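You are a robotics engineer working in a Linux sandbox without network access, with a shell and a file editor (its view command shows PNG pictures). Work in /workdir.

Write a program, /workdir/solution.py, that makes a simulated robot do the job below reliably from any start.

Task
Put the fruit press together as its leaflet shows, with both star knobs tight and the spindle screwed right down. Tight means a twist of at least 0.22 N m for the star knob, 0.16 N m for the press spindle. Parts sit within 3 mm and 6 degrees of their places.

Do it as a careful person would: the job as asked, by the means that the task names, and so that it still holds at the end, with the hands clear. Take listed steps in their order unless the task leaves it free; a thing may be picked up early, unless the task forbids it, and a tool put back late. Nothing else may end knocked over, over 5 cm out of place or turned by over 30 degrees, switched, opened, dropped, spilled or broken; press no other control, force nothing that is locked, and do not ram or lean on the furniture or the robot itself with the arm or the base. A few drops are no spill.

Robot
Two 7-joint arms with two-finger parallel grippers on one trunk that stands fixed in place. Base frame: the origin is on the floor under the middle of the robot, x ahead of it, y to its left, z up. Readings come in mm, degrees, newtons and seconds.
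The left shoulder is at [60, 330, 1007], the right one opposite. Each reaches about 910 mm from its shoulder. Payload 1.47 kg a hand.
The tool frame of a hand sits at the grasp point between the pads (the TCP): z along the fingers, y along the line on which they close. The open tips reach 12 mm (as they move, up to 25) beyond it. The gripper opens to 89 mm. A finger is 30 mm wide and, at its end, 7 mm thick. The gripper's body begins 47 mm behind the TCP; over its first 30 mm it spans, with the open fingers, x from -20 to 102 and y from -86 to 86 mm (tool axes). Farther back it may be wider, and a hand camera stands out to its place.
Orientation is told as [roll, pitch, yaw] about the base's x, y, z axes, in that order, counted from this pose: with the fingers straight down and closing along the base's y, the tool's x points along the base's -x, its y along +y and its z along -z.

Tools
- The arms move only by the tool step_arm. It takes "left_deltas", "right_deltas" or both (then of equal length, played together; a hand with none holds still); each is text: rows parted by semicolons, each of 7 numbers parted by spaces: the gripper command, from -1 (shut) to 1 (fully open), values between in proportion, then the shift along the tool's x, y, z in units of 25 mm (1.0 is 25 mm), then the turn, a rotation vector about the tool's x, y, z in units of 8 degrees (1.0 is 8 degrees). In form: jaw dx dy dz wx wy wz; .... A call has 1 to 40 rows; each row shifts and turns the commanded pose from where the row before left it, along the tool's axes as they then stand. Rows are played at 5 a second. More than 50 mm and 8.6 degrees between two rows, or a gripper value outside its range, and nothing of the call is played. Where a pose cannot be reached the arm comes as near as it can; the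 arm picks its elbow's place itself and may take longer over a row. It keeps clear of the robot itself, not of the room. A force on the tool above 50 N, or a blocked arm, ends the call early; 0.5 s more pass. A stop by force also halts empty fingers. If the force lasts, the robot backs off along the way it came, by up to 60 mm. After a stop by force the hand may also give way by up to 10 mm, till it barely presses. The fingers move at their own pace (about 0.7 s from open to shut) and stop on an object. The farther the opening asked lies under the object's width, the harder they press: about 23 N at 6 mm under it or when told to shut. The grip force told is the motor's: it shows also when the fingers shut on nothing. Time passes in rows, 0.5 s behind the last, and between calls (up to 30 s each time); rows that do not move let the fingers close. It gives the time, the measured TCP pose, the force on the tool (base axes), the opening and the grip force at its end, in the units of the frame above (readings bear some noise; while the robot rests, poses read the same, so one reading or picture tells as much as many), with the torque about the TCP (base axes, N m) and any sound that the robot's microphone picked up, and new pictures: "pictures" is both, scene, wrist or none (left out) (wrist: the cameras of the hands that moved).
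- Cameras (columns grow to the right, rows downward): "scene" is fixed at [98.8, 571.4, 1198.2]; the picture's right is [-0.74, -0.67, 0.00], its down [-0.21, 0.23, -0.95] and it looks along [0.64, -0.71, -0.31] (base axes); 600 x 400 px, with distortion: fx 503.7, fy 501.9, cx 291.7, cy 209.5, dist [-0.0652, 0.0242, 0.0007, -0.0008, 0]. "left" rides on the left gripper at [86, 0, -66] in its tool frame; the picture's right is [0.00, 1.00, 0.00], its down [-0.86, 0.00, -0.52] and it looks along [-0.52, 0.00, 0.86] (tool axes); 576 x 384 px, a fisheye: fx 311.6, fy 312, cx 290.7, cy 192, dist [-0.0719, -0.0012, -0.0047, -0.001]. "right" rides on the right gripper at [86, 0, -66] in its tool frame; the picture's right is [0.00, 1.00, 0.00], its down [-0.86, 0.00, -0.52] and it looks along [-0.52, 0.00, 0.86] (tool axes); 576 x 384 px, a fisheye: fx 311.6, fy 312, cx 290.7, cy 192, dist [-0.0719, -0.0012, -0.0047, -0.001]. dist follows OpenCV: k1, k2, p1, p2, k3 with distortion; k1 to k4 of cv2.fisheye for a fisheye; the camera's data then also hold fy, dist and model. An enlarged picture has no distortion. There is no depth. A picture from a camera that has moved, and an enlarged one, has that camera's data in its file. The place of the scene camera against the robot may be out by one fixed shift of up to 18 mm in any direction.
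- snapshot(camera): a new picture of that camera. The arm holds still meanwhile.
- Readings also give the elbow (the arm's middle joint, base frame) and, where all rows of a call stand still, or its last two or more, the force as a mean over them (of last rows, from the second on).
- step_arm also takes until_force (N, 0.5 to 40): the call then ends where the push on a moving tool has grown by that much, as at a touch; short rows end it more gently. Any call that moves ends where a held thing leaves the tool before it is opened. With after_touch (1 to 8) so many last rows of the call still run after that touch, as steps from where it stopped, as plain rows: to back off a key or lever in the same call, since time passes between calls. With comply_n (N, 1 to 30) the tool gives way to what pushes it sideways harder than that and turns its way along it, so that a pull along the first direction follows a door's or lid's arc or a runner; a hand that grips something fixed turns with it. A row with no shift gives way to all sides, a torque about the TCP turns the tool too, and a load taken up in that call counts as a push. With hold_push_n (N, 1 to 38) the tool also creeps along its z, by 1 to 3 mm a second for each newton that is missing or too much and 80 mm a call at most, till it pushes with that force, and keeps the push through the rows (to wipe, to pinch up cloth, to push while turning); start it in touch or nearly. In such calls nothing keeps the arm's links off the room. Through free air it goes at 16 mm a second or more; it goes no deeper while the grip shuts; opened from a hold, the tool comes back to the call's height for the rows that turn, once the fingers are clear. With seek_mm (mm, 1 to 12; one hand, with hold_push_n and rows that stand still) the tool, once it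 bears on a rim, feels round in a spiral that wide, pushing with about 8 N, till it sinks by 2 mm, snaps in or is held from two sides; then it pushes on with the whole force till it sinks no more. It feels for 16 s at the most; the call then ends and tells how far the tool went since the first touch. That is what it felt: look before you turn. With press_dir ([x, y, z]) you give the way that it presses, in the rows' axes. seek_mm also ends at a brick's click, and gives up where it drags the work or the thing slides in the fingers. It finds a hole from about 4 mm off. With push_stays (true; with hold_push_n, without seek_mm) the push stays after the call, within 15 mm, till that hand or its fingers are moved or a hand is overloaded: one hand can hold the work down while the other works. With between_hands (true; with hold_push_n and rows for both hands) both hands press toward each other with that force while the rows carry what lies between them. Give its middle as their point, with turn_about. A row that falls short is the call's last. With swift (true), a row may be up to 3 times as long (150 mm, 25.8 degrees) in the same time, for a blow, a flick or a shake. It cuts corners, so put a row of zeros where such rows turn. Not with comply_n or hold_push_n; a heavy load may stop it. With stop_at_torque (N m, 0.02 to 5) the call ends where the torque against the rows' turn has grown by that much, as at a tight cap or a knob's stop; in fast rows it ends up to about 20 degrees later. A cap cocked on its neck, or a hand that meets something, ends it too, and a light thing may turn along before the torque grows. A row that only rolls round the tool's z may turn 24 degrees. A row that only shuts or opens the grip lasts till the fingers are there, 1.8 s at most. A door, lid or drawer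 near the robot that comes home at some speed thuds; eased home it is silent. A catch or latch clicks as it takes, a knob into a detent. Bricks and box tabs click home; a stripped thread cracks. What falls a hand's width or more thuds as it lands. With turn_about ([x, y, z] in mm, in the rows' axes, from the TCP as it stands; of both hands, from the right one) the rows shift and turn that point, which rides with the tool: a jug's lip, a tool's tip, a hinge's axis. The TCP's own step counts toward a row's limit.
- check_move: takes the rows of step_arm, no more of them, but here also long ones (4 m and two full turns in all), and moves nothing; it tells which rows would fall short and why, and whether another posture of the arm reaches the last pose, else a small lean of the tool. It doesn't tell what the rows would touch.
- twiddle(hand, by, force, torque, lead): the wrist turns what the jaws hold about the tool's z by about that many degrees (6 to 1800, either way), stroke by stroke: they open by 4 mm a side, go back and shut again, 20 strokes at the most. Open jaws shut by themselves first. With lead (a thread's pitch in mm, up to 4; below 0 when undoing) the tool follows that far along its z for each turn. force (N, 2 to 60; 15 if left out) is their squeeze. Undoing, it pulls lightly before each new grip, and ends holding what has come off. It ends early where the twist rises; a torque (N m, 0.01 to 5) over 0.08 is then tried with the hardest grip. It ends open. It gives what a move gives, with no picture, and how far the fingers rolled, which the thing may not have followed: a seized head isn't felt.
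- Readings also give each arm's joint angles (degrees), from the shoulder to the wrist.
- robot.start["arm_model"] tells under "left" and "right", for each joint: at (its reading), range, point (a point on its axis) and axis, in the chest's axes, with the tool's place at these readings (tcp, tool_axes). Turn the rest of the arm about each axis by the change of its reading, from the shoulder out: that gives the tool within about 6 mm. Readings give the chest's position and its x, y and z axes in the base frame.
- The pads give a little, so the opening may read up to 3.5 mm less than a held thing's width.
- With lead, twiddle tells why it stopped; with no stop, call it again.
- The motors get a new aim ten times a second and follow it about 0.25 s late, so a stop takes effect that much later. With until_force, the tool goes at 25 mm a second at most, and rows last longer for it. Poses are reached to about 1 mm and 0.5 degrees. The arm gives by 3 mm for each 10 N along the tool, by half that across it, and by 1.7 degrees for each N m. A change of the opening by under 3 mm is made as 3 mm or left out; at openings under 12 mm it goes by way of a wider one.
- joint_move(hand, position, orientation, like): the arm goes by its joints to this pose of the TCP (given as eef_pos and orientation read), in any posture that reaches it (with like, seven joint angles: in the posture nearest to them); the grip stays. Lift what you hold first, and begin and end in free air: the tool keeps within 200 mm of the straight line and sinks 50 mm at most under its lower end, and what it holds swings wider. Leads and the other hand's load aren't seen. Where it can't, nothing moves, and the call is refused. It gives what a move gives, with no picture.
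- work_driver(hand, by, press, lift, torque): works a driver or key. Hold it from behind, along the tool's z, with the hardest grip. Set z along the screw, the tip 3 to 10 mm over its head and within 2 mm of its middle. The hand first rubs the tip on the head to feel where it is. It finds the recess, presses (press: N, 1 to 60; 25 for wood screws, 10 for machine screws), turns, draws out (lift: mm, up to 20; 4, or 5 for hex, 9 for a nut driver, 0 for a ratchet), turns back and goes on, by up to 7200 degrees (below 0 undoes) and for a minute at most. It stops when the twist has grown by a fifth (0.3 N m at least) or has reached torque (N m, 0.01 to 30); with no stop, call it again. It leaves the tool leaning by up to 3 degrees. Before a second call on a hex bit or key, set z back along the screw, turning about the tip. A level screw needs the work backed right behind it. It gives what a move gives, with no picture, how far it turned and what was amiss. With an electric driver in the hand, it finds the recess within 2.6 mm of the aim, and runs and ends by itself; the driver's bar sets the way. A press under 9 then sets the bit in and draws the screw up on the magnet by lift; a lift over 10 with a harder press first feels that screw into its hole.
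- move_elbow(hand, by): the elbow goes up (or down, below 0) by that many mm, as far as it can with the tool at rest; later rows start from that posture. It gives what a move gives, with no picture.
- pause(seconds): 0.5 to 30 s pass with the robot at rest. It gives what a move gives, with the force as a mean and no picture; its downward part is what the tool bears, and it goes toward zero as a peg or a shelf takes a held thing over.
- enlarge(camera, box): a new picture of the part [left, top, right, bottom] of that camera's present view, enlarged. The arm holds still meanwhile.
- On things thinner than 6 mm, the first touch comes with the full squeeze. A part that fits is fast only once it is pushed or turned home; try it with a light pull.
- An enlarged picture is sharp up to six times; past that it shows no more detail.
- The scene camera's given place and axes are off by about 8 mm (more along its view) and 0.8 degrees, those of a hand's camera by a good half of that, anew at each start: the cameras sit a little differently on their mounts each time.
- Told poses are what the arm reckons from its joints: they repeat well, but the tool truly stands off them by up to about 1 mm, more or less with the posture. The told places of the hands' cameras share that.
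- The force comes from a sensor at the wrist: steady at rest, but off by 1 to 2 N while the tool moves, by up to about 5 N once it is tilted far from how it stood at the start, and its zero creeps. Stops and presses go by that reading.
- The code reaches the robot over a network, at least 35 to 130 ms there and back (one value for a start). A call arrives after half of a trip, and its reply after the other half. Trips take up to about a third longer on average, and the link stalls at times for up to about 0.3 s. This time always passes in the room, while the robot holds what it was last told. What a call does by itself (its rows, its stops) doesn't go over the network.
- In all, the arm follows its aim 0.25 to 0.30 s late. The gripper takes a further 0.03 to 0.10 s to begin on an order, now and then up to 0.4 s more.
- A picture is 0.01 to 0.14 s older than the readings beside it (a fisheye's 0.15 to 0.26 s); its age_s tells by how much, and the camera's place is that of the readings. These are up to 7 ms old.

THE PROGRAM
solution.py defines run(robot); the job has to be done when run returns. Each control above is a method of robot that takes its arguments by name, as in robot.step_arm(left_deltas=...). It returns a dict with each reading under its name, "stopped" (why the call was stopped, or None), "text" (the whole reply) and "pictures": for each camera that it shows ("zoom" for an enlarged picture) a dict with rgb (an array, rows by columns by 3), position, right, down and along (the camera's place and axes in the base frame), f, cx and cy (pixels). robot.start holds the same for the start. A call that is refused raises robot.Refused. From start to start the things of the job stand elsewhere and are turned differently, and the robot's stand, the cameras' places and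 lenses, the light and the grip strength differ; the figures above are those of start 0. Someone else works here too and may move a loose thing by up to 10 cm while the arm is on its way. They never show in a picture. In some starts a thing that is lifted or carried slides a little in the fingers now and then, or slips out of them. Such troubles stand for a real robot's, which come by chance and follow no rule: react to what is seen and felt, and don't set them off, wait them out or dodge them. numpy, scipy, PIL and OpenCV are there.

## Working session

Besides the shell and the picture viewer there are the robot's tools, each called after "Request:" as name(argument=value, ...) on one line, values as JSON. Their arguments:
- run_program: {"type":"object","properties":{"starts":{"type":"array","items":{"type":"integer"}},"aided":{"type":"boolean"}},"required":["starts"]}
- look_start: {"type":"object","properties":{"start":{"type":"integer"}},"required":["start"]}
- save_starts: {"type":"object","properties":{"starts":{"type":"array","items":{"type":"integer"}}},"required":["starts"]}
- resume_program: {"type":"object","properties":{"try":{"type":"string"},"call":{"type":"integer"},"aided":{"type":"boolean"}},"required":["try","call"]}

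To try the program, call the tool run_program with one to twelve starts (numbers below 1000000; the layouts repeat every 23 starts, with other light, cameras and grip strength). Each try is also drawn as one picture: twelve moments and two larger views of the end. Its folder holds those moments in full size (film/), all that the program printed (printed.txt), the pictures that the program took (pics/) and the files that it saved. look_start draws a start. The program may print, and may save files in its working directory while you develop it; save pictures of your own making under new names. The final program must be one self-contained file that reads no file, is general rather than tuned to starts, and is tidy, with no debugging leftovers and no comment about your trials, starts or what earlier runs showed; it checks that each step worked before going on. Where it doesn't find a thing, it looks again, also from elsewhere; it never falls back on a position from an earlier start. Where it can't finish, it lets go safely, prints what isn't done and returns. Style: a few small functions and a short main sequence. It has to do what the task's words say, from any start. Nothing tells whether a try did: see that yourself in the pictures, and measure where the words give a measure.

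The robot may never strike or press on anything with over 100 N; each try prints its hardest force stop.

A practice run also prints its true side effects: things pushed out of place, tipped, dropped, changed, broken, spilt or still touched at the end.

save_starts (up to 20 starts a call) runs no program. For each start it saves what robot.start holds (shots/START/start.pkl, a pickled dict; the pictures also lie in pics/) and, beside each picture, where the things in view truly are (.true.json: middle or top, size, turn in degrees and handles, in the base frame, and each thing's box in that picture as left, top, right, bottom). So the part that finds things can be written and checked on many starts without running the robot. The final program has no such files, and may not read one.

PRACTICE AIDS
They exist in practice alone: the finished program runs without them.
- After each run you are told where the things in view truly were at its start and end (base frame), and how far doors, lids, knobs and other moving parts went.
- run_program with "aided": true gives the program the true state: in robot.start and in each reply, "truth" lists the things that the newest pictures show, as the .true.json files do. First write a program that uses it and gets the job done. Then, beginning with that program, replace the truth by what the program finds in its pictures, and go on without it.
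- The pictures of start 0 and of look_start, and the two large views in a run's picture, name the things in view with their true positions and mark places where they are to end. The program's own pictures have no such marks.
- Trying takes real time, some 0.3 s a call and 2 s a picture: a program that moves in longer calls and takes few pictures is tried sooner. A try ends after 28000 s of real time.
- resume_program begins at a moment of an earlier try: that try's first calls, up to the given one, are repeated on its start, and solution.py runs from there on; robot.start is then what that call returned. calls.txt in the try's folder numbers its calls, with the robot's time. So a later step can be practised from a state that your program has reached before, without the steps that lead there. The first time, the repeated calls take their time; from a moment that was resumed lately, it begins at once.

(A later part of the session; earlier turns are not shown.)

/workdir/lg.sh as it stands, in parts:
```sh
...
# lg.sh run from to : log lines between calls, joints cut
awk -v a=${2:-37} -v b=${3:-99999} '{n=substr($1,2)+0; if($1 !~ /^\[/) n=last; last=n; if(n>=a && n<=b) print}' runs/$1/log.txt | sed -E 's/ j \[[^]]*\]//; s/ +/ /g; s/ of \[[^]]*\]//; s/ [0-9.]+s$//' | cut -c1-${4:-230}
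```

Request:
run_program(starts=[0,2,3,5,6,7,8,9,10,11], aided=true)

```text
start 0: the program ran to its end; ended at 1192 s after 604 calls; force stops 0; side effects: none; picture: runs/017_start0/film.png
truly, at the start (base frame, mm): basket stave middle [634.0, 200.0, 796.0], turned -90.0 degrees; basket stave middle [634.0, 162.0, 796.0], turned -90.0 degrees; basket stave middle [634.0, 124.0, 796.0], turned -90.0 degrees; basket stave middle [634.0, 86.0, 796.0], turned -90.0 degrees; basket stave middle [634.0, 48.0, 796.0], turned -90.0 degrees; basket stave middle [634.0, 10.0, 796.0], turned -90.0 degrees; basket stave middle [706.0, 200.0, 796.0], turned -90.0 degrees; basket stave middle [706.0, 162.0, 796.0], turned -90.0 degrees; basket stave middle [706.0, 124.0, 796.0], turned -90.0 degrees; basket stave middle [706.0, 86.0, 796.0], turned -90.0 degrees; basket stave middle [706.0, 48.0, 796.0], turned -90.0 degrees; basket stave middle [706.0, 10.0, 796.0], turned -90.0 degrees; basket hoop middle [765.0, -576.0, 749.0], turned 96.0 degrees; pressing plate middle [857.0, 110.0, 782.0], turned -90.0 degrees; press crossbeam middle [540.0, -156.0, 754.0], turned 87.0 degrees; spacer sleeve middle [614.0, -167.0, 770.0], turned 116.0 degrees
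truly, at the end (base frame, mm): basket stave middle [672.0, -230.0, 817.0], turned 120.0 degrees; basket stave middle [695.0, -252.0, 817.0], turned 150.0 degrees; basket stave middle [777.0, -230.0, 817.0], turned -120.0 degrees; basket stave middle [755.0, -148.0, 817.0], turned 150.0 degrees; basket stave middle [725.0, -260.0, 817.0], turned 180.0 degrees; basket stave middle [756.0, -252.0, 817.0], turned -150.0 degrees; basket stave middle [666.0, -200.0, 817.0], turned -90.0 degrees; basket stave middle [673.0, -170.0, 817.0], turned -121.0 degrees; basket stave middle [695.0, -149.0, 817.0], turned -150.0 degrees; basket stave middle [725.0, -141.0, 817.0], turned -180.0 degrees; basket stave middle [777.0, -170.0, 817.0], turned -60.0 degrees; basket stave middle [785.0, -200.0, 817.0], turned -91.0 degrees; basket hoop middle [725.0, -201.0, 862.0], turned 135.0 degrees; pressing plate middle [727.0, -201.0, 828.0], turned -157.0 degrees; press crossbeam middle [725.0, -201.0, 914.0], turned 90.0 degrees; spacer sleeve middle [725.0, -318.0, 870.0], turned 121.0 degrees
Trying again, as the pressing plate slipped out of the fingers
Trying again, as the sleeve slipped out of the fingers

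start 2: the program ran to its end; ended at 1209 s after 629 calls; force stops 0; side effects: none; picture: runs/017_start2/film.png
truly, at the start (base frame, mm): basket stave middle [634.0, 300.0, 796.0], turned -90.0 degrees; basket stave middle [634.0, 262.0, 796.0], turned -90.0 degrees; basket stave middle [634.0, 224.0, 796.0], turned -90.0 degrees; basket stave middle [634.0, 186.0, 796.0], turned -90.0 degrees; basket stave middle [634.0, 148.0, 796.0], turned -90.0 degrees; basket stave middle [634.0, 110.0, 796.0], turned -90.0 degrees; basket stave middle [706.0, 300.0, 796.0], turned -90.0 degrees; basket stave middle [706.0, 262.0, 796.0], turned -90.0 degrees; basket stave middle [706.0, 224.0, 796.0], turned -90.0 degrees; basket stave middle [706.0, 186.0, 796.0], turned -90.0 degrees; basket stave middle [706.0, 148.0, 796.0], turned -90.0 degrees; basket stave middle [706.0, 110.0, 796.0], turned -90.0 degrees; basket hoop middle [786.0, -358.0, 749.0], turned 160.0 degrees; pressing plate middle [884.0, 251.0, 782.0], turned -135.0 degrees; press crossbeam middle [545.0, -54.0, 754.0], turned -98.0 degrees; spacer sleeve middle [523.0, 122.0, 770.0], turned 20.0 degrees
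truly, at the end (base frame, mm): basket stave middle [695.0, -49.0, 817.0], turned 30.0 degrees; basket stave middle [674.0, -70.0, 817.0], turned -120.0 degrees; basket stave middle [725.0, -161.0, 817.0], turned 180.0 degrees; basket stave middle [777.0, -131.0, 817.0], turned -120.0 degrees; basket stave middle [755.0, -49.0, 817.0], turned -30.0 degrees; basket stave middle [755.0, -153.0, 817.0], turned -150.0 degrees; basket stave middle [695.0, -153.0, 817.0], turned -30.0 degrees; basket stave middle [673.0, -131.0, 817.0], turned -60.0 degrees; basket stave middle [726.0, -41.0, 817.0], turned 0.0 degrees; basket stave middle [778.0, -70.0, 817.0], turned -60.0 degrees; basket stave middle [787.0, 108.0, 752.0], turned 125.0 degrees; basket stave middle [786.0, -101.0, 817.0], turned -90.0 degrees; basket hoop middle [726.0, -101.0, 862.0], turned -162.0 degrees; pressing plate middle [726.0, -103.0, 828.0], turned -163.0 degrees; press crossbeam middle [725.0, -101.0, 914.0], turned -90.0 degrees; spacer sleeve middle [521.0, 123.0, 770.0], turned 29.0 degrees
Trying again, as the stave slipped out of the fingers
STEP FAILED staves a stave could not be brought to its place
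Trying again, as the sleeve slipped out of the fingers
Trying again, as the right arm was stopped: stopped in row 2 (right hand): the held thing left the tool; the commanded pose is now the measured one
STEP FAILED sleeves a sleeve could not be brought to its place

start 3: the program ran to its end; ended at 1247 s after 634 calls; force stops 0; side effects: none; picture: runs/017_start3/film.png
truly, at the start (base frame, mm): basket stave middle [634.0, 250.0, 796.0], turned -90.0 degrees; basket stave middle [634.0, 212.0, 796.0], turned -90.0 degrees; basket stave middle [634.0, 174.0, 796.0], turned -90.0 degrees; basket stave middle [634.0, 136.0, 796.0], turned -90.0 degrees; basket stave middle [634.0, 98.0, 796.0], turned -90.0 degrees; basket stave middle [634.0, 60.0, 796.0], turned -90.0 degrees; basket stave middle [706.0, 250.0, 796.0], turned -90.0 degrees; basket stave middle [706.0, 212.0, 796.0], turned -90.0 degrees; basket stave middle [706.0, 174.0, 796.0], turned -90.0 degrees; basket stave middle [706.0, 136.0, 796.0], turned -90.0 degrees; basket stave middle [706.0, 98.0, 796.0], turned -90.0 degrees; basket stave middle [706.0, 60.0, 796.0], turned -90.0 degrees; basket hoop middle [807.0, -453.0, 749.0], turned -77.0 degrees; pressing plate middle [823.0, 153.0, 782.0], turned 9.0 degrees; press crossbeam middle [549.0, -123.0, 754.0], turned -69.0 degrees; spacer sleeve middle [528.0, 58.0, 770.0], turned 164.0 degrees
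truly, at the end (base frame, mm): basket stave middle [674.0, -180.0, 817.0], turned 120.0 degrees; basket stave middle [695.0, -202.0, 817.0], turned 150.0 degrees; basket stave middle [725.0, -211.0, 817.0], turned 180.0 degrees; basket stave middle [777.0, -180.0, 817.0], turned -121.0 degrees; basket stave middle [755.0, -203.0, 817.0], turned -150.0 degrees; basket stave middle [785.0, -150.0, 817.0], turned -90.0 degrees; basket stave middle [725.0, -91.0, 817.0], turned 0.0 degrees; basket stave middle [666.0, -151.0, 817.0], turned -90.0 degrees; basket stave middle [673.0, -121.0, 817.0], turned -120.0 degrees; basket stave middle [695.0, -99.0, 817.0], turned -150.0 degrees; basket stave middle [776.0, -120.0, 817.0], turned -60.0 degrees; basket stave middle [755.0, -99.0, 817.0], turned -30.0 degrees; basket hoop middle [725.0, -151.0, 862.0], turned -51.0 degrees; pressing plate middle [726.0, -152.0, 828.0], turned -38.0 degrees; press crossbeam middle [725.0, -150.0, 914.0], turned -90.0 degrees; spacer sleeve middle [726.0, -268.0, 870.0], turned 43.0 degrees
Trying again, as the stave slipped out of the fingers
Trying again, as the stave slipped out of the fingers

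start 5: the program ran to its end; ended at 1282 s after 681 calls; force stops 0; side effects: none; picture: runs/017_start5/film.png
truly, at the start (base frame, mm): basket stave middle [634.0, 200.0, 796.0], turned -90.0 degrees; basket stave middle [634.0, 162.0, 796.0], turned -90.0 degrees; basket stave middle [634.0, 124.0, 796.0], turned -90.0 degrees; basket stave middle [634.0, 86.0, 796.0], turned -90.0 degrees; basket stave middle [634.0, 48.0, 796.0], turned -90.0 degrees; basket stave middle [634.0, 10.0, 796.0], turned -90.0 degrees; basket stave middle [706.0, 200.0, 796.0], turned -90.0 degrees; basket stave middle [706.0, 162.0, 796.0], turned -90.0 degrees; basket stave middle [706.0, 124.0, 796.0], turned -90.0 degrees; basket stave middle [706.0, 86.0, 796.0], turned -90.0 degrees; basket stave middle [706.0, 48.0, 796.0], turned -90.0 degrees; basket stave middle [706.0, 10.0, 796.0], turned -90.0 degrees; basket hoop middle [814.0, -456.0, 749.0], turned 159.0 degrees; pressing plate middle [559.0, 158.0, 782.0], turned 1.0 degrees; press crossbeam middle [562.0, -266.0, 754.0], turned -90.0 degrees; spacer sleeve middle [769.0, -1.0, 770.0], turned 56.0 degrees
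truly, at the end (base frame, mm): basket stave middle [673.0, -230.0, 817.0], turned 120.0 degrees; basket stave middle [695.0, -251.0, 817.0], turned 150.0 degrees; basket stave middle [777.0, -230.0, 817.0], turned -120.0 degrees; basket stave middle [755.0, -149.0, 817.0], turned 150.0 degrees; basket stave middle [725.0, -260.0, 817.0], turned -180.0 degrees; basket stave middle [755.0, -253.0, 817.0], turned -150.0 degrees; basket stave middle [664.0, -200.0, 817.0], turned -90.0 degrees; basket stave middle [673.0, -170.0, 817.0], turned -120.0 degrees; basket stave middle [694.0, -148.0, 817.0], turned -150.0 degrees; basket stave middle [725.0, -141.0, 817.0], turned 179.0 degrees; basket stave middle [777.0, -170.0, 817.0], turned -60.0 degrees; basket stave middle [785.0, -200.0, 817.0], turned -90.0 degrees; basket hoop middle [724.0, -200.0, 862.0], turned -105.0 degrees; pressing plate middle [725.0, -199.0, 828.0], turned -7.0 degrees; press crossbeam middle [726.0, -201.0, 914.0], turned -90.0 degrees; spacer sleeve middle [725.0, -319.0, 870.0], turned 38.0 degrees
Trying again, as the stave slipped out of the fingers
Trying again, as the sleeve is not where it was
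Trying again, as the right arm fell short
STEP FAILED sleeves a sleeve could not be found

start 6: the program ran to its end; ended at 1167 s after 602 calls; force stops 0; side effects: none; picture: runs/017_start6/film.png
truly, at the start (base frame, mm): basket stave middle [634.0, 300.0, 796.0], turned -90.0 degrees; basket stave middle [634.0, 262.0, 796.0], turned -90.0 degrees; basket stave middle [634.0, 224.0, 796.0], turned -90.0 degrees; basket stave middle [634.0, 186.0, 796.0], turned -90.0 degrees; basket stave middle [634.0, 148.0, 796.0], turned -90.0 degrees; basket stave middle [634.0, 110.0, 796.0], turned -90.0 degrees; basket stave middle [706.0, 300.0, 796.0], turned -90.0 degrees; basket stave middle [706.0, 262.0, 796.0], turned -90.0 degrees; basket stave middle [706.0, 224.0, 796.0], turned -90.0 degrees; basket stave middle [706.0, 186.0, 796.0], turned -90.0 degrees; basket stave middle [706.0, 148.0, 796.0], turned -90.0 degrees; basket stave middle [706.0, 110.0, 796.0], turned -90.0 degrees; basket hoop middle [826.0, -373.0, 749.0], turned 92.0 degrees; pressing plate middle [841.0, 192.0, 782.0], turned 172.0 degrees; press crossbeam middle [580.0, -88.0, 754.0], turned -89.0 degrees; spacer sleeve middle [504.0, -33.0, 770.0], turned 27.0 degrees
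truly, at the end (base frame, mm): basket stave middle [673.0, -70.0, 817.0], turned -120.0 degrees; basket stave middle [666.0, -100.0, 817.0], turned -90.0 degrees; basket stave middle [726.0, -159.0, 817.0], turned -180.0 degrees; basket stave middle [777.0, -130.0, 817.0], turned -120.0 degrees; basket stave middle [755.0, -48.0, 817.0], turned -30.0 degrees; basket stave middle [755.0, -152.0, 817.0], turned -150.0 degrees; basket stave middle [695.0, -152.0, 817.0], turned -30.0 degrees; basket stave middle [673.0, -130.0, 817.0], turned -60.0 degrees; basket stave middle [725.0, -40.0, 817.0], turned 0.0 degrees; basket stave middle [695.0, -48.0, 817.0], turned 31.0 degrees; basket stave middle [777.0, -70.0, 817.0], turned -61.0 degrees; basket stave middle [785.0, -101.0, 817.0], turned -90.0 degrees; basket hoop middle [725.0, -100.0, 862.0], turned -172.0 degrees; pressing plate middle [726.0, -100.0, 828.0], turned 168.0 degrees; press crossbeam middle [725.0, -100.0, 914.0], turned 90.0 degrees; spacer sleeve middle [725.0, 19.0, 870.0], turned -24.0 degrees
Trying again, as the spindle was missed

start 7: the program ran to its end; ended at 538 s after 296 calls; force stops 0; side effects: none; picture: runs/017_start7/film.png
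truly, at the start (base frame, mm): basket stave middle [634.0, 250.0, 796.0], turned -90.0 degrees; basket stave middle [634.0, 212.0, 796.0], turned -90.0 degrees; basket stave middle [634.0, 174.0, 796.0], turned -90.0 degrees; basket stave middle [634.0, 136.0, 796.0], turned -90.0 degrees; basket stave middle [634.0, 98.0, 796.0], turned -90.0 degrees; basket stave middle [634.0, 60.0, 796.0], turned -90.0 degrees; basket stave middle [706.0, 250.0, 796.0], turned -90.0 degrees; basket stave middle [706.0, 212.0, 796.0], turned -90.0 degrees; basket stave middle [706.0, 174.0, 796.0], turned -90.0 degrees; basket stave middle [706.0, 136.0, 796.0], turned -90.0 degrees; basket stave middle [706.0, 98.0, 796.0], turned -90.0 degrees; basket stave middle [706.0, 60.0, 796.0], turned -90.0 degrees; basket hoop middle [798.0, -435.0, 749.0], turned 159.0 degrees; pressing plate middle [907.0, 159.0, 782.0], turned -75.0 degrees; press crossbeam middle [540.0, -145.0, 754.0], turned 99.0 degrees; spacer sleeve middle [552.0, 87.0, 770.0], turned -52.0 degrees
truly, at the end (base frame, mm): basket stave middle [673.0, -180.0, 817.0], turned 119.0 degrees; basket stave middle [695.0, -202.0, 817.0], turned 150.0 degrees; basket stave middle [725.0, -210.0, 817.0], turned 180.0 degrees; basket stave middle [777.0, -180.0, 817.0], turned -120.0 degrees; basket stave middle [755.0, -202.0, 817.0], turned -150.0 degrees; basket stave middle [785.0, -151.0, 817.0], turned -90.0 degrees; basket stave middle [725.0, -90.0, 817.0], turned 0.0 degrees; basket stave middle [665.0, -150.0, 817.0], turned -91.0 degrees; basket stave middle [673.0, -121.0, 817.0], turned -120.0 degrees; basket stave middle [695.0, -98.0, 817.0], turned -150.0 degrees; basket stave middle [777.0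, -121.0, 817.0], turned -60.0 degrees; basket stave middle [755.0, -99.0, 817.0], turned -30.0 degrees; basket hoop middle [798.0, -435.0, 749.0], turned 159.0 degrees; pressing plate middle [907.0, 159.0, 782.0], turned -75.0 degrees; press crossbeam middle [540.0, -145.0, 754.0], turned 99.0 degrees; spacer sleeve middle [552.0, 87.0, 770.0], turned -52.0 degrees
Trying again, as the stave slipped out of the fingers
Trying again, as the stave slipped out of the fingers

start 8: the program ran to its end; ended at 1419 s after 755 calls; force stops 0; side effects: none; picture: runs/017_start8/film.png
truly, at the start (base frame, mm): basket stave middle [634.0, 350.0, 796.0], turned -90.0 degrees; basket stave middle [634.0, 312.0, 796.0], turned -90.0 degrees; basket stave middle [634.0, 274.0, 796.0], turned -90.0 degrees; basket stave middle [634.0, 236.0, 796.0], turned -90.0 degrees; basket stave middle [634.0, 198.0, 796.0], turned -90.0 degrees; basket stave middle [634.0, 160.0, 796.0], turned -90.0 degrees; basket stave middle [706.0, 350.0, 796.0], turned -90.0 degrees; basket stave middle [706.0, 312.0, 796.0], turned -90.0 degrees; basket stave middle [706.0, 274.0, 796.0], turned -90.0 degrees; basket stave middle [706.0, 236.0, 796.0], turned -90.0 degrees; basket stave middle [706.0, 198.0, 796.0], turned -90.0 degrees; basket stave middle [706.0, 160.0, 796.0], turned -90.0 degrees; basket hoop middle [782.0, -359.0, 749.0], turned 4.0 degrees; pressing plate middle [837.0, 311.0, 782.0], turned -149.0 degrees; press crossbeam middle [565.0, -26.0, 754.0], turned -93.0 degrees; spacer sleeve middle [506.0, -88.0, 770.0], turned 67.0 degrees
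truly, at the end (base frame, mm): basket stave middle [725.0, 10.0, 817.0], turned 0.0 degrees; basket stave middle [571.0, 159.0, 756.0], turned 0.0 degrees; basket stave middle [604.0, 127.0, 745.0], turned -175.0 degrees; basket stave middle [777.0, -80.0, 817.0], turned -120.0 degrees; basket stave middle [755.0, 2.0, 817.0], turned -30.0 degrees; basket stave middle [785.0, -51.0, 817.0], turned -90.0 degrees; basket stave middle [755.0, -102.0, 817.0], turned -150.0 degrees; basket stave middle [725.0, -111.0, 817.0], turned 1.0 degrees; basket stave middle [693.0, 5.0, 817.0], turned 30.0 degrees; basket stave middle [674.0, -80.0, 817.0], turned -60.0 degrees; basket stave middle [777.0, -21.0, 817.0], turned -60.0 degrees; basket stave middle [695.0, -103.0, 817.0], turned -30.0 degrees; basket hoop middle [782.0, -359.0, 749.0], turned 4.0 degrees; pressing plate middle [837.0, 311.0, 782.0], turned -149.0 degrees; press crossbeam middle [564.0, -26.0, 754.0], turned -94.0 degrees; spacer sleeve middle [506.0, -88.0, 770.0], turned 67.0 degrees
Trying again, as the stave slipped out of the fingers
Trying again, as the stave slipped out of the fingers
Trying again, as the stave was missed
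Trying again, as the stave slipped out of the fingers
Trying again, as the stave slipped out of the fingers
Trying again, as the stave slipped out of the fingers
Trying again, as the stave slipped out of the fingers
Trying again, as the stave slipped out of the fingers
Trying again, as the stave is not where it was
Trying again, as the stave does not go in
Trying again, as the stave does not go in
Trying again, as the stave does not go in
Trying again, as the stave does not go in
Trying again, as the stave does not go in
Trying again, as the stave does not go in
Trying again, as the stave does not go in
Trying again, as the stave does not go in
Trying again, as the stave does not go in
Trying again, as the stave does not go in
Trying again, as the stave does not go in
Trying again, as the stave does not go in
Trying again, as the stave is not where it was
Trying again, as the stave was missed
STEP FAILED staves a stave could not be brought to its place

start 9: the program ran to its end; ended at 927 s after 527 calls; force stops 0; side effects: none; picture: runs/017_start9/film.png
truly, at the start (base frame, mm): basket stave middle [634.0, 350.0, 796.0], turned -90.0 degrees; basket stave middle [634.0, 312.0, 796.0], turned -90.0 degrees; basket stave middle [634.0, 274.0, 796.0], turned -90.0 degrees; basket stave middle [634.0, 236.0, 796.0], turned -90.0 degrees; basket stave middle [634.0, 198.0, 796.0], turned -90.0 degrees; basket stave middle [634.0, 160.0, 796.0], turned -90.0 degrees; basket stave middle [706.0, 350.0, 796.0], turned -90.0 degrees; basket stave middle [706.0, 312.0, 796.0], turned -90.0 degrees; basket stave middle [706.0, 274.0, 796.0], turned -90.0 degrees; basket stave middle [706.0, 236.0, 796.0], turned -90.0 degrees; basket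 stave middle [706.0, 198.0, 796.0], turned -90.0 degrees; basket stave middle [706.0, 160.0, 796.0], turned -90.0 degrees; basket hoop middle [785.0, -322.0, 749.0], turned 180.0 degrees; pressing plate middle [905.0, 213.0, 782.0], turned 15.0 degrees; press crossbeam middle [569.0, -104.0, 754.0], turned 99.0 degrees; spacer sleeve middle [537.0, 412.0, 770.0], turned 108.0 degrees
truly, at the end (base frame, mm): 
Trying again, as the hoop slipped out of the fingers
Trying again, as the hoop is not where it was
Trying again, as the hoop is not where it was
Trying again, as the hoop is not where it was
Trying again, as the hoop is not where it was
Trying again, as the hoop is not where it was
Trying again, as the hoop is not where it was
Trying again, as the hoop is not where it was
STEP FAILED hoop a hoop could not be brought to its place
Trying again, as the pressing plate slipped out of the fingers
Trying again, as the sleeve slipped out of the fingers
STEP FAILED sleeves a sleeve could not be brought to its place
Trying again, as the crossbeam slipped out of the fingers
STEP FAILED crossbeam a crossbeam could not be brought to its place
Trying again, as the star knob slipped out of the fingers
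Trying again, as the right arm fell short
STEP FAILED star knobs a star knob could not be found
FAIL IndexError('list index out of range')

start 10: the program ran to its end; ended at 1297 s after 719 calls; force stops 0; side effects: none; picture: runs/017_start10/film.png
truly, at the start (base frame, mm): basket stave middle [634.0, 400.0, 796.0], turned -90.0 degrees; basket stave middle [634.0, 362.0, 796.0], turned -90.0 degrees; basket stave middle [634.0, 324.0, 796.0], turned -90.0 degrees; basket stave middle [634.0, 286.0, 796.0], turned -90.0 degrees; basket stave middle [634.0, 248.0, 796.0], turned -90.0 degrees; basket stave middle [634.0, 210.0, 796.0], turned -90.0 degrees; basket stave middle [706.0, 400.0, 796.0], turned -90.0 degrees; basket stave middle [706.0, 362.0, 796.0], turned -90.0 degrees; basket stave middle [706.0, 324.0, 796.0], turned -90.0 degrees; basket stave middle [706.0, 286.0, 796.0], turned -90.0 degrees; basket stave middle [706.0, 248.0, 796.0], turned -90.0 degrees; basket stave middle [706.0, 210.0, 796.0], turned -90.0 degrees; basket hoop middle [909.0, -349.0, 749.0], turned 62.0 degrees; pressing plate middle [882.0, 362.0, 782.0], turned -61.0 degrees; press crossbeam middle [556.0, -21.0, 754.0], turned 89.0 degrees; spacer sleeve middle [557.0, 311.0, 770.0], turned -84.0 degrees
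truly, at the end (base frame, mm): basket stave middle [634.0, 400.0, 796.0], turned -90.0 degrees; basket stave middle [634.0, 362.0, 796.0], turned -90.0 degrees; basket stave middle [634.0, 324.0, 796.0], turned -90.0 degrees; basket stave middle [634.0, 286.0, 796.0], turned -90.0 degrees; basket stave middle [634.0, 248.0, 796.0], turned -90.0 degrees; basket stave middle [634.0, 210.0, 796.0], turned -90.0 degrees; basket stave middle [706.0, 400.0, 796.0], turned -90.0 degrees; basket stave middle [706.0, 362.0, 796.0], turned -90.0 degrees; basket stave middle [706.0, 324.0, 796.0], turned -90.0 degrees; basket stave middle [706.0, 286.0, 796.0], turned -90.0 degrees; basket stave middle [706.0, 248.0, 796.0], turned -90.0 degrees; basket stave middle [706.0, 210.0, 796.0], turned -90.0 degrees; basket hoop middle [723.0, -1.0, 794.0], turned 109.0 degrees; pressing plate middle [723.0, -3.0, 828.0], turned -58.0 degrees; press crossbeam middle [554.0, -21.0, 754.0], turned 89.0 degrees; spacer sleeve middle [672.0, -6.0, 813.0], turned -177.0 degrees
Trying again, as the hoop slipped out of the fingers
Trying again, as the hoop is not where it was
Trying again, as the hoop is not where it was
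Trying again, as the hoop is not where it was
Trying again, as the hoop is not where it was
Trying again, as the hoop is not where it was
Trying again, as the hoop is not where it was
Trying again, as the hoop is not where it was
Trying again, as the hoop is not where it was
Trying again, as the hoop is not where it was
Trying again, as the hoop is not where it was
Trying again, as the hoop is not where it was
Trying again, as the hoop is not where it was
Trying again, as the hoop is not where it was
Trying again, as the hoop is not where it was
Trying again, as the hoop is not where it was
STEP FAILED hoop a hoop could not be brought to its place
Trying again, as the sleeve slipped out of the fingers
FAIL RuntimeError('time')

start 11: the program ran to its end; ended at 1092 s after 624 calls; force stops 0; side effects: none; picture: runs/017_start11/film.png
truly, at the start (base frame, mm): basket stave middle [634.0, 300.0, 796.0], turned -90.0 degrees; basket stave middle [634.0, 262.0, 796.0], turned -90.0 degrees; basket stave middle [634.0, 224.0, 796.0], turned -90.0 degrees; basket stave middle [634.0, 186.0, 796.0], turned -90.0 degrees; basket stave middle [634.0, 148.0, 796.0], turned -90.0 degrees; basket stave middle [634.0, 110.0, 796.0], turned -90.0 degrees; basket stave middle [706.0, 300.0, 796.0], turned -90.0 degrees; basket stave middle [706.0, 262.0, 796.0], turned -90.0 degrees; basket stave middle [706.0, 224.0, 796.0], turned -90.0 degrees; basket stave middle [706.0, 186.0, 796.0], turned -90.0 degrees; basket stave middle [706.0, 148.0, 796.0], turned -90.0 degrees; basket stave middle [706.0, 110.0, 796.0], turned -90.0 degrees; basket hoop middle [798.0, -391.0, 749.0], turned -105.0 degrees; pressing plate middle [829.0, 247.0, 782.0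], turned 62.0 degrees; press crossbeam middle [564.0, -104.0, 754.0], turned -89.0 degrees; spacer sleeve middle [614.0, -46.0, 770.0], turned -92.0 degrees
truly, at the end (base frame, mm): basket stave middle [634.0, 300.0, 796.0], turned -90.0 degrees; basket stave middle [634.0, 262.0, 796.0], turned -90.0 degrees; basket stave middle [634.0, 224.0, 796.0], turned -90.0 degrees; basket stave middle [634.0, 186.0, 796.0], turned -90.0 degrees; basket stave middle [634.0, 148.0, 796.0], turned -90.0 degrees; basket stave middle [634.0, 110.0, 796.0], turned -90.0 degrees; basket stave middle [706.0, 300.0, 796.0], turned -90.0 degrees; basket stave middle [706.0, 262.0, 796.0], turned -90.0 degrees; basket stave middle [706.0, 224.0, 796.0], turned -90.0 degrees; basket stave middle [706.0, 186.0, 796.0], turned -90.0 degrees; basket stave middle [706.0, 148.0, 796.0], turned -90.0 degrees; basket stave middle [706.0, 110.0, 796.0], turned -90.0 degrees; basket hoop middle [708.0, -104.0, 793.0], turned -75.0 degrees; pressing plate middle [715.0, -104.0, 828.0], turned 64.0 degrees; press crossbeam middle [566.0, -95.0, 754.0], turned -98.0 degrees; spacer sleeve middle [725.0, 17.0, 870.0], turned -98.0 degrees
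Trying again, as the hoop is not where it was
Trying again, as the hoop is not where it was
Trying again, as the hoop is not where it was
Trying again, as the hoop is not where it was
Trying again, as the hoop is not where it was
Trying again, as the hoop is not where it was
Trying again, as the hoop is not where it was
Trying again, as the hoop is not where it was
Trying again, as the hoop is not where it was
Trying again, as the hoop is not where it was
STEP FAILED hoop a hoop could not be brought to its place
Trying again, as the crossbeam slipped out of the fingers
STEP FAILED crossbeam a crossbeam could not be brought to its place
Trying again, as the star knob slipped out of the fingers
Trying again, as the right arm fell short
STEP FAILED star knobs a star knob could not be found
FAIL IndexError('list index out of range')
```

```bash
cd /workdir; for s in 0 2 3 5 6; do echo == $s; grep -E "left the tool|SAY|SEARCH|GUESS|EXAMINED|FOUND|NO PLAN|STEP FAILED|END|STATION|thud" runs/017_start$s/log.txt | sed -E 's/ j \[[^]]*\]//; s/ +/ /g' | cut -c1-220; done
```

```text
== 0
[242] l t451 31 [784.9 55.6 911.3] [0.1 40.2 176.9] F [0.0 0.2 -0.4] T [-0.06 -0.01 -0.04] w 0.0 stopped in row 6 (left hand): the held thing left the tool; the commanded pose is now the measured one
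[242] SAY Trying again, as the pressing plate slipped out of the fingers
[242] SEARCH pressing plate [797 55 861]
[250] GUESS 0 pressing plate 0.84[818 78 782] 0.84[817 79 782] 0.66[815 69 789]
[258] GUESS 1 pressing plate 0.82[819 73 782] 0.82[819 73 782] 0.55[823 78 765]
[258] EXAMINED [819.3 76.6 781.9] up [0.00 0.00 1.00]
[258] FOUND truth ([819.0, 77.0, 782.0], 0, -97.0)
[299] l t558 22 [685.1 208.2 842.9] [0.2 30.1 134.5] F [-0.2 0.8 -0.4] T [-0.14 -0.03 -0.03] w 0.0 stopped in row 6 (left hand): the held thing left the tool; the commanded pose is now the measured one
[299] SAY Trying again, as the sleeve slipped out of the fingers
[299] SEARCH sleeve [693 200 812]
[307] GUESS 2 sleeve 0.83[666 234 755] 0.82[661 224 809] 0.81[650 243 764]
[317] GUESS 3 sleeve 0.84[659 230 775] 0.81[663 236 768] 0.75[658 245 761]
[317] EXAMINED [661.3 229.5 751.4] up [0.00 1.00 0.00]
[317] FOUND truth
[604] END real 2331 rss 432 cpu 71
== 2
[139] r t259 17 [757.5 -40.0 998.8] [0.0 44.9 -154.0] F [-0.2 1.0 0.7] T [-0.11 0.03 -0.08] w 0.0 heard: thud stopped in row 15 (right hand): the held thing left the tool; the commanded pose is now the measured one
[139] SAY Trying again, as the stave slipped out of the fingers
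[139] SEARCH stave [766 -36 932]
[147] GUESS 0 stave 0.95[788 110 761] 0.95[789 111 760] 0.95[788 109 764]
[157] GUESS 1 stave 0.94[790 109 757] 0.94[789 109 758] 0.94[788 110 767]
[157] EXAMINED [787.1 105.9 751.0] up [1.00 0.00 0.00]
[157] FOUND truth ([787.0, 108.0, 752.0], 90, 125.0)
[157] NO PLAN for stave [787 106 751]
[174] NO PLAN for stave [787 106 751]
[191] NO PLAN for stave [787 106 751]
[206] NO PLAN for stave [787 106 751]
[221] NO PLAN for stave [787 106 751]
[236] NO PLAN for stave [787 106 751]
[236] STEP FAILED staves a stave could not be brought to its place
[294] r t573 5 [508.6 126.5 827.8] [-0.1 30.0 175.3] F [-0.1 0.1 3.1] T [0.00 0.08 0.01] w 0.0 stopped in row 5 (right hand): the held thing left the tool; the commanded pose is now the measured one
[294] SAY Trying again, as the sleeve slipped out of the fingers
[294] SEARCH sleeve [521 126 796]
[295] r t574 20 [517.1 73.7 848.3] [-0.3 29.5 175.5] F [0.4 0.0 0.4] T [0.01 0.09 0.01] w 0.0 stopped in row 2 (right hand): the held thing left the tool; the commanded pose is now the measured one
[295] SAY Trying again, as the right arm was stopped: stopped in row 2 (right hand): the held thing left the tool; the commanded pose is now the measured one
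[295] SEARCH sleeve None
[313] GUESS 2 sleeve 0.76[942 95 798] 0.76[934 93 788] 0.76[525 127 771]
[321] GUESS 3 sleeve 0.79[947 105 784] 0.79[947 105 784] 0.78[931 102 781]
[321] EXAMINED [944.1 95.7 750.1] up [0.00 1.00 0.00]
[321] FOUND truth ([521.0, 123.0, 770.0], 0, 29.0)
[321] NO PLAN for sleeve [944 96 750]
[321] STEP FAILED sleeves a sleeve could not be brought to its place
[629] END real 2269 rss 429 cpu 80
== 3
[152] l t276 22 [644.5 124.2 892.3] [0.0 39.9 99.3] F [0.0 0.2 -0.4] T [-0.03 0.04 -0.01] w 0.0 stopped in row 7 (left hand): the held thing left the tool; the commanded pose is now the measured one
[152] SAY Trying again, as the stave slipped out of the fingers
[152] SEARCH stave [647 110 836]
[160] GUESS 0 stave 0.91[574 168 761] 0.89[569 169 760] 0.88[574 174 762]
[170] GUESS 1 stave 0.91[575 170 765] 0.90[575 174 765] 0.89[568 169 756]
[170] EXAMINED [574.4 174.2 755.2] up [-0.02 0.98 -0.21]
[170] FOUND truth ([574.0, 174.0, 755.0], 102, -96.0)
[227] r t434 5 [696.1 173.9 888.4] [-0.1 45.0 -179.7] F [0.3 0.1 0.4] T [-0.02 0.08 -0.01] w 0.0 stopped in row 5 (right hand): the held thing left the tool; the commanded pose is now the measured one
[227] SAY Trying again, as the stave slipped out of the fingers
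[227] SEARCH stave [706 174 822]
[237] GUESS 2 stave 0.82[704 172 821] 0.73[713 172 828] 0.72[709 183 799]
[245] GUESS 3 stave 0.84[712 176 809] 0.81[703 173 807] 0.79[710 181 819]
[245] EXAMINED [706.5 174.0 796.5] up [-0.00 0.00 1.00]
[245] FOUND truth ([706.0, 174.0, 796.0], 0, -90.0)
[559] TAKE spindle r g31 w8 take (618 -354 773) lean20 h142 CAMLOW c1.8 | put (526 -172 773) lean20 h160 CAMLOW c1.1 gap0 STATION up0
[634] END real 2381 rss 445 cpu 77
== 5
[65] r t113 16 [707.5 -127.2 955.4] [-0.1 25.1 -179.8] F [0.4 0.4 -0.4] T [-0.06 0.03 -0.03] w 0.0 stopped in row 11 (right hand): the held thing left the tool; the commanded pose is now the measured one
[65] SAY Trying again, as the stave slipped out of the fingers
[65] SEARCH stave [707 -127 888]
[73] GUESS 0 stave 0.78[674 -106 817] 0.73[671 -81 798] 0.69[678 -81 807]
[81] GUESS 1 stave 0.81[650 -105 814] 0.71[670 -105 836] 0.71[659 -104 824]
[81] EXAMINED [675.4 -100.6 811.1] up [0.00 0.01 1.00]
[81] FOUND truth ([676.0, -100.0, 812.0], 0, -90.0)
[308] SEARCH sleeve None
[326] GUESS 2 sleeve 0.74[499 -675 810] 0.74[499 -675 810] 0.74[493 -378 808]
[338] GUESS 3 sleeve 0.64[478 -669 778] 0.64[478 -669 778] 0.63[473 -720 761]
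[338] EXAMINED None
[346] GUESS 4 sleeve 0.61[464 -417 809] 0.61[464 -417 809] 0.60[460 -388 777]
[346] EXAMINED [465.5 -418.4 750.9] up [0.00 1.00 0.00]
[346] FOUND truth
[348] SAY Trying again, as the sleeve is not where it was
[348] SEARCH sleeve [466 -418 751]
[358] GUESS 5 sleeve 0.78[339 -260 795] 0.78[339 -260 795] 0.77[323 -242 770]
[368] SAY Trying again, as the right arm fell short
[368] SEARCH sleeve None
[388] GUESS 6 sleeve 0.74[497 -675 809] 0.74[497 -675 809] 0.73[487 -699 785]
[400] GUESS 7 sleeve 0.64[472 -677 768] 0.64[472 -677 768] 0.63[469 -722 758]
[400] EXAMINED None
[408] GUESS 8 sleeve 0.67[473 -442 748] 0.67[473 -442 748] 0.63[470 -420 781]
[408] EXAMINED None
[416] GUESS 9 sleeve 0.66[502 -314 794] 0.66[502 -314 794] 0.64[537 -275 828]
[416] EXAMINED None
[416] NOT FOUND truth
[416] STEP FAILED sleeves a sleeve could not be found
[681] END real 2477 rss 431 cpu 95
== 6
[515] SAY Trying again, as the spindle was missed
[515] SEARCH spindle [606 -504 755]
[523] GUESS 0 spindle 0.83[581 -578 756] 0.82[582 -579 763] 0.80[574 -637 769]
[533] GUESS 1 spindle 0.84[578 -577 763] 0.84[578 -577 763] 0.74[553 -603 761]
[533] EXAMINED [581.6 -577.9 755.2] up [-0.16 0.99 -0.02]
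[533] FOUND truth
[602] END real 2260 rss 419 cpu 60
```

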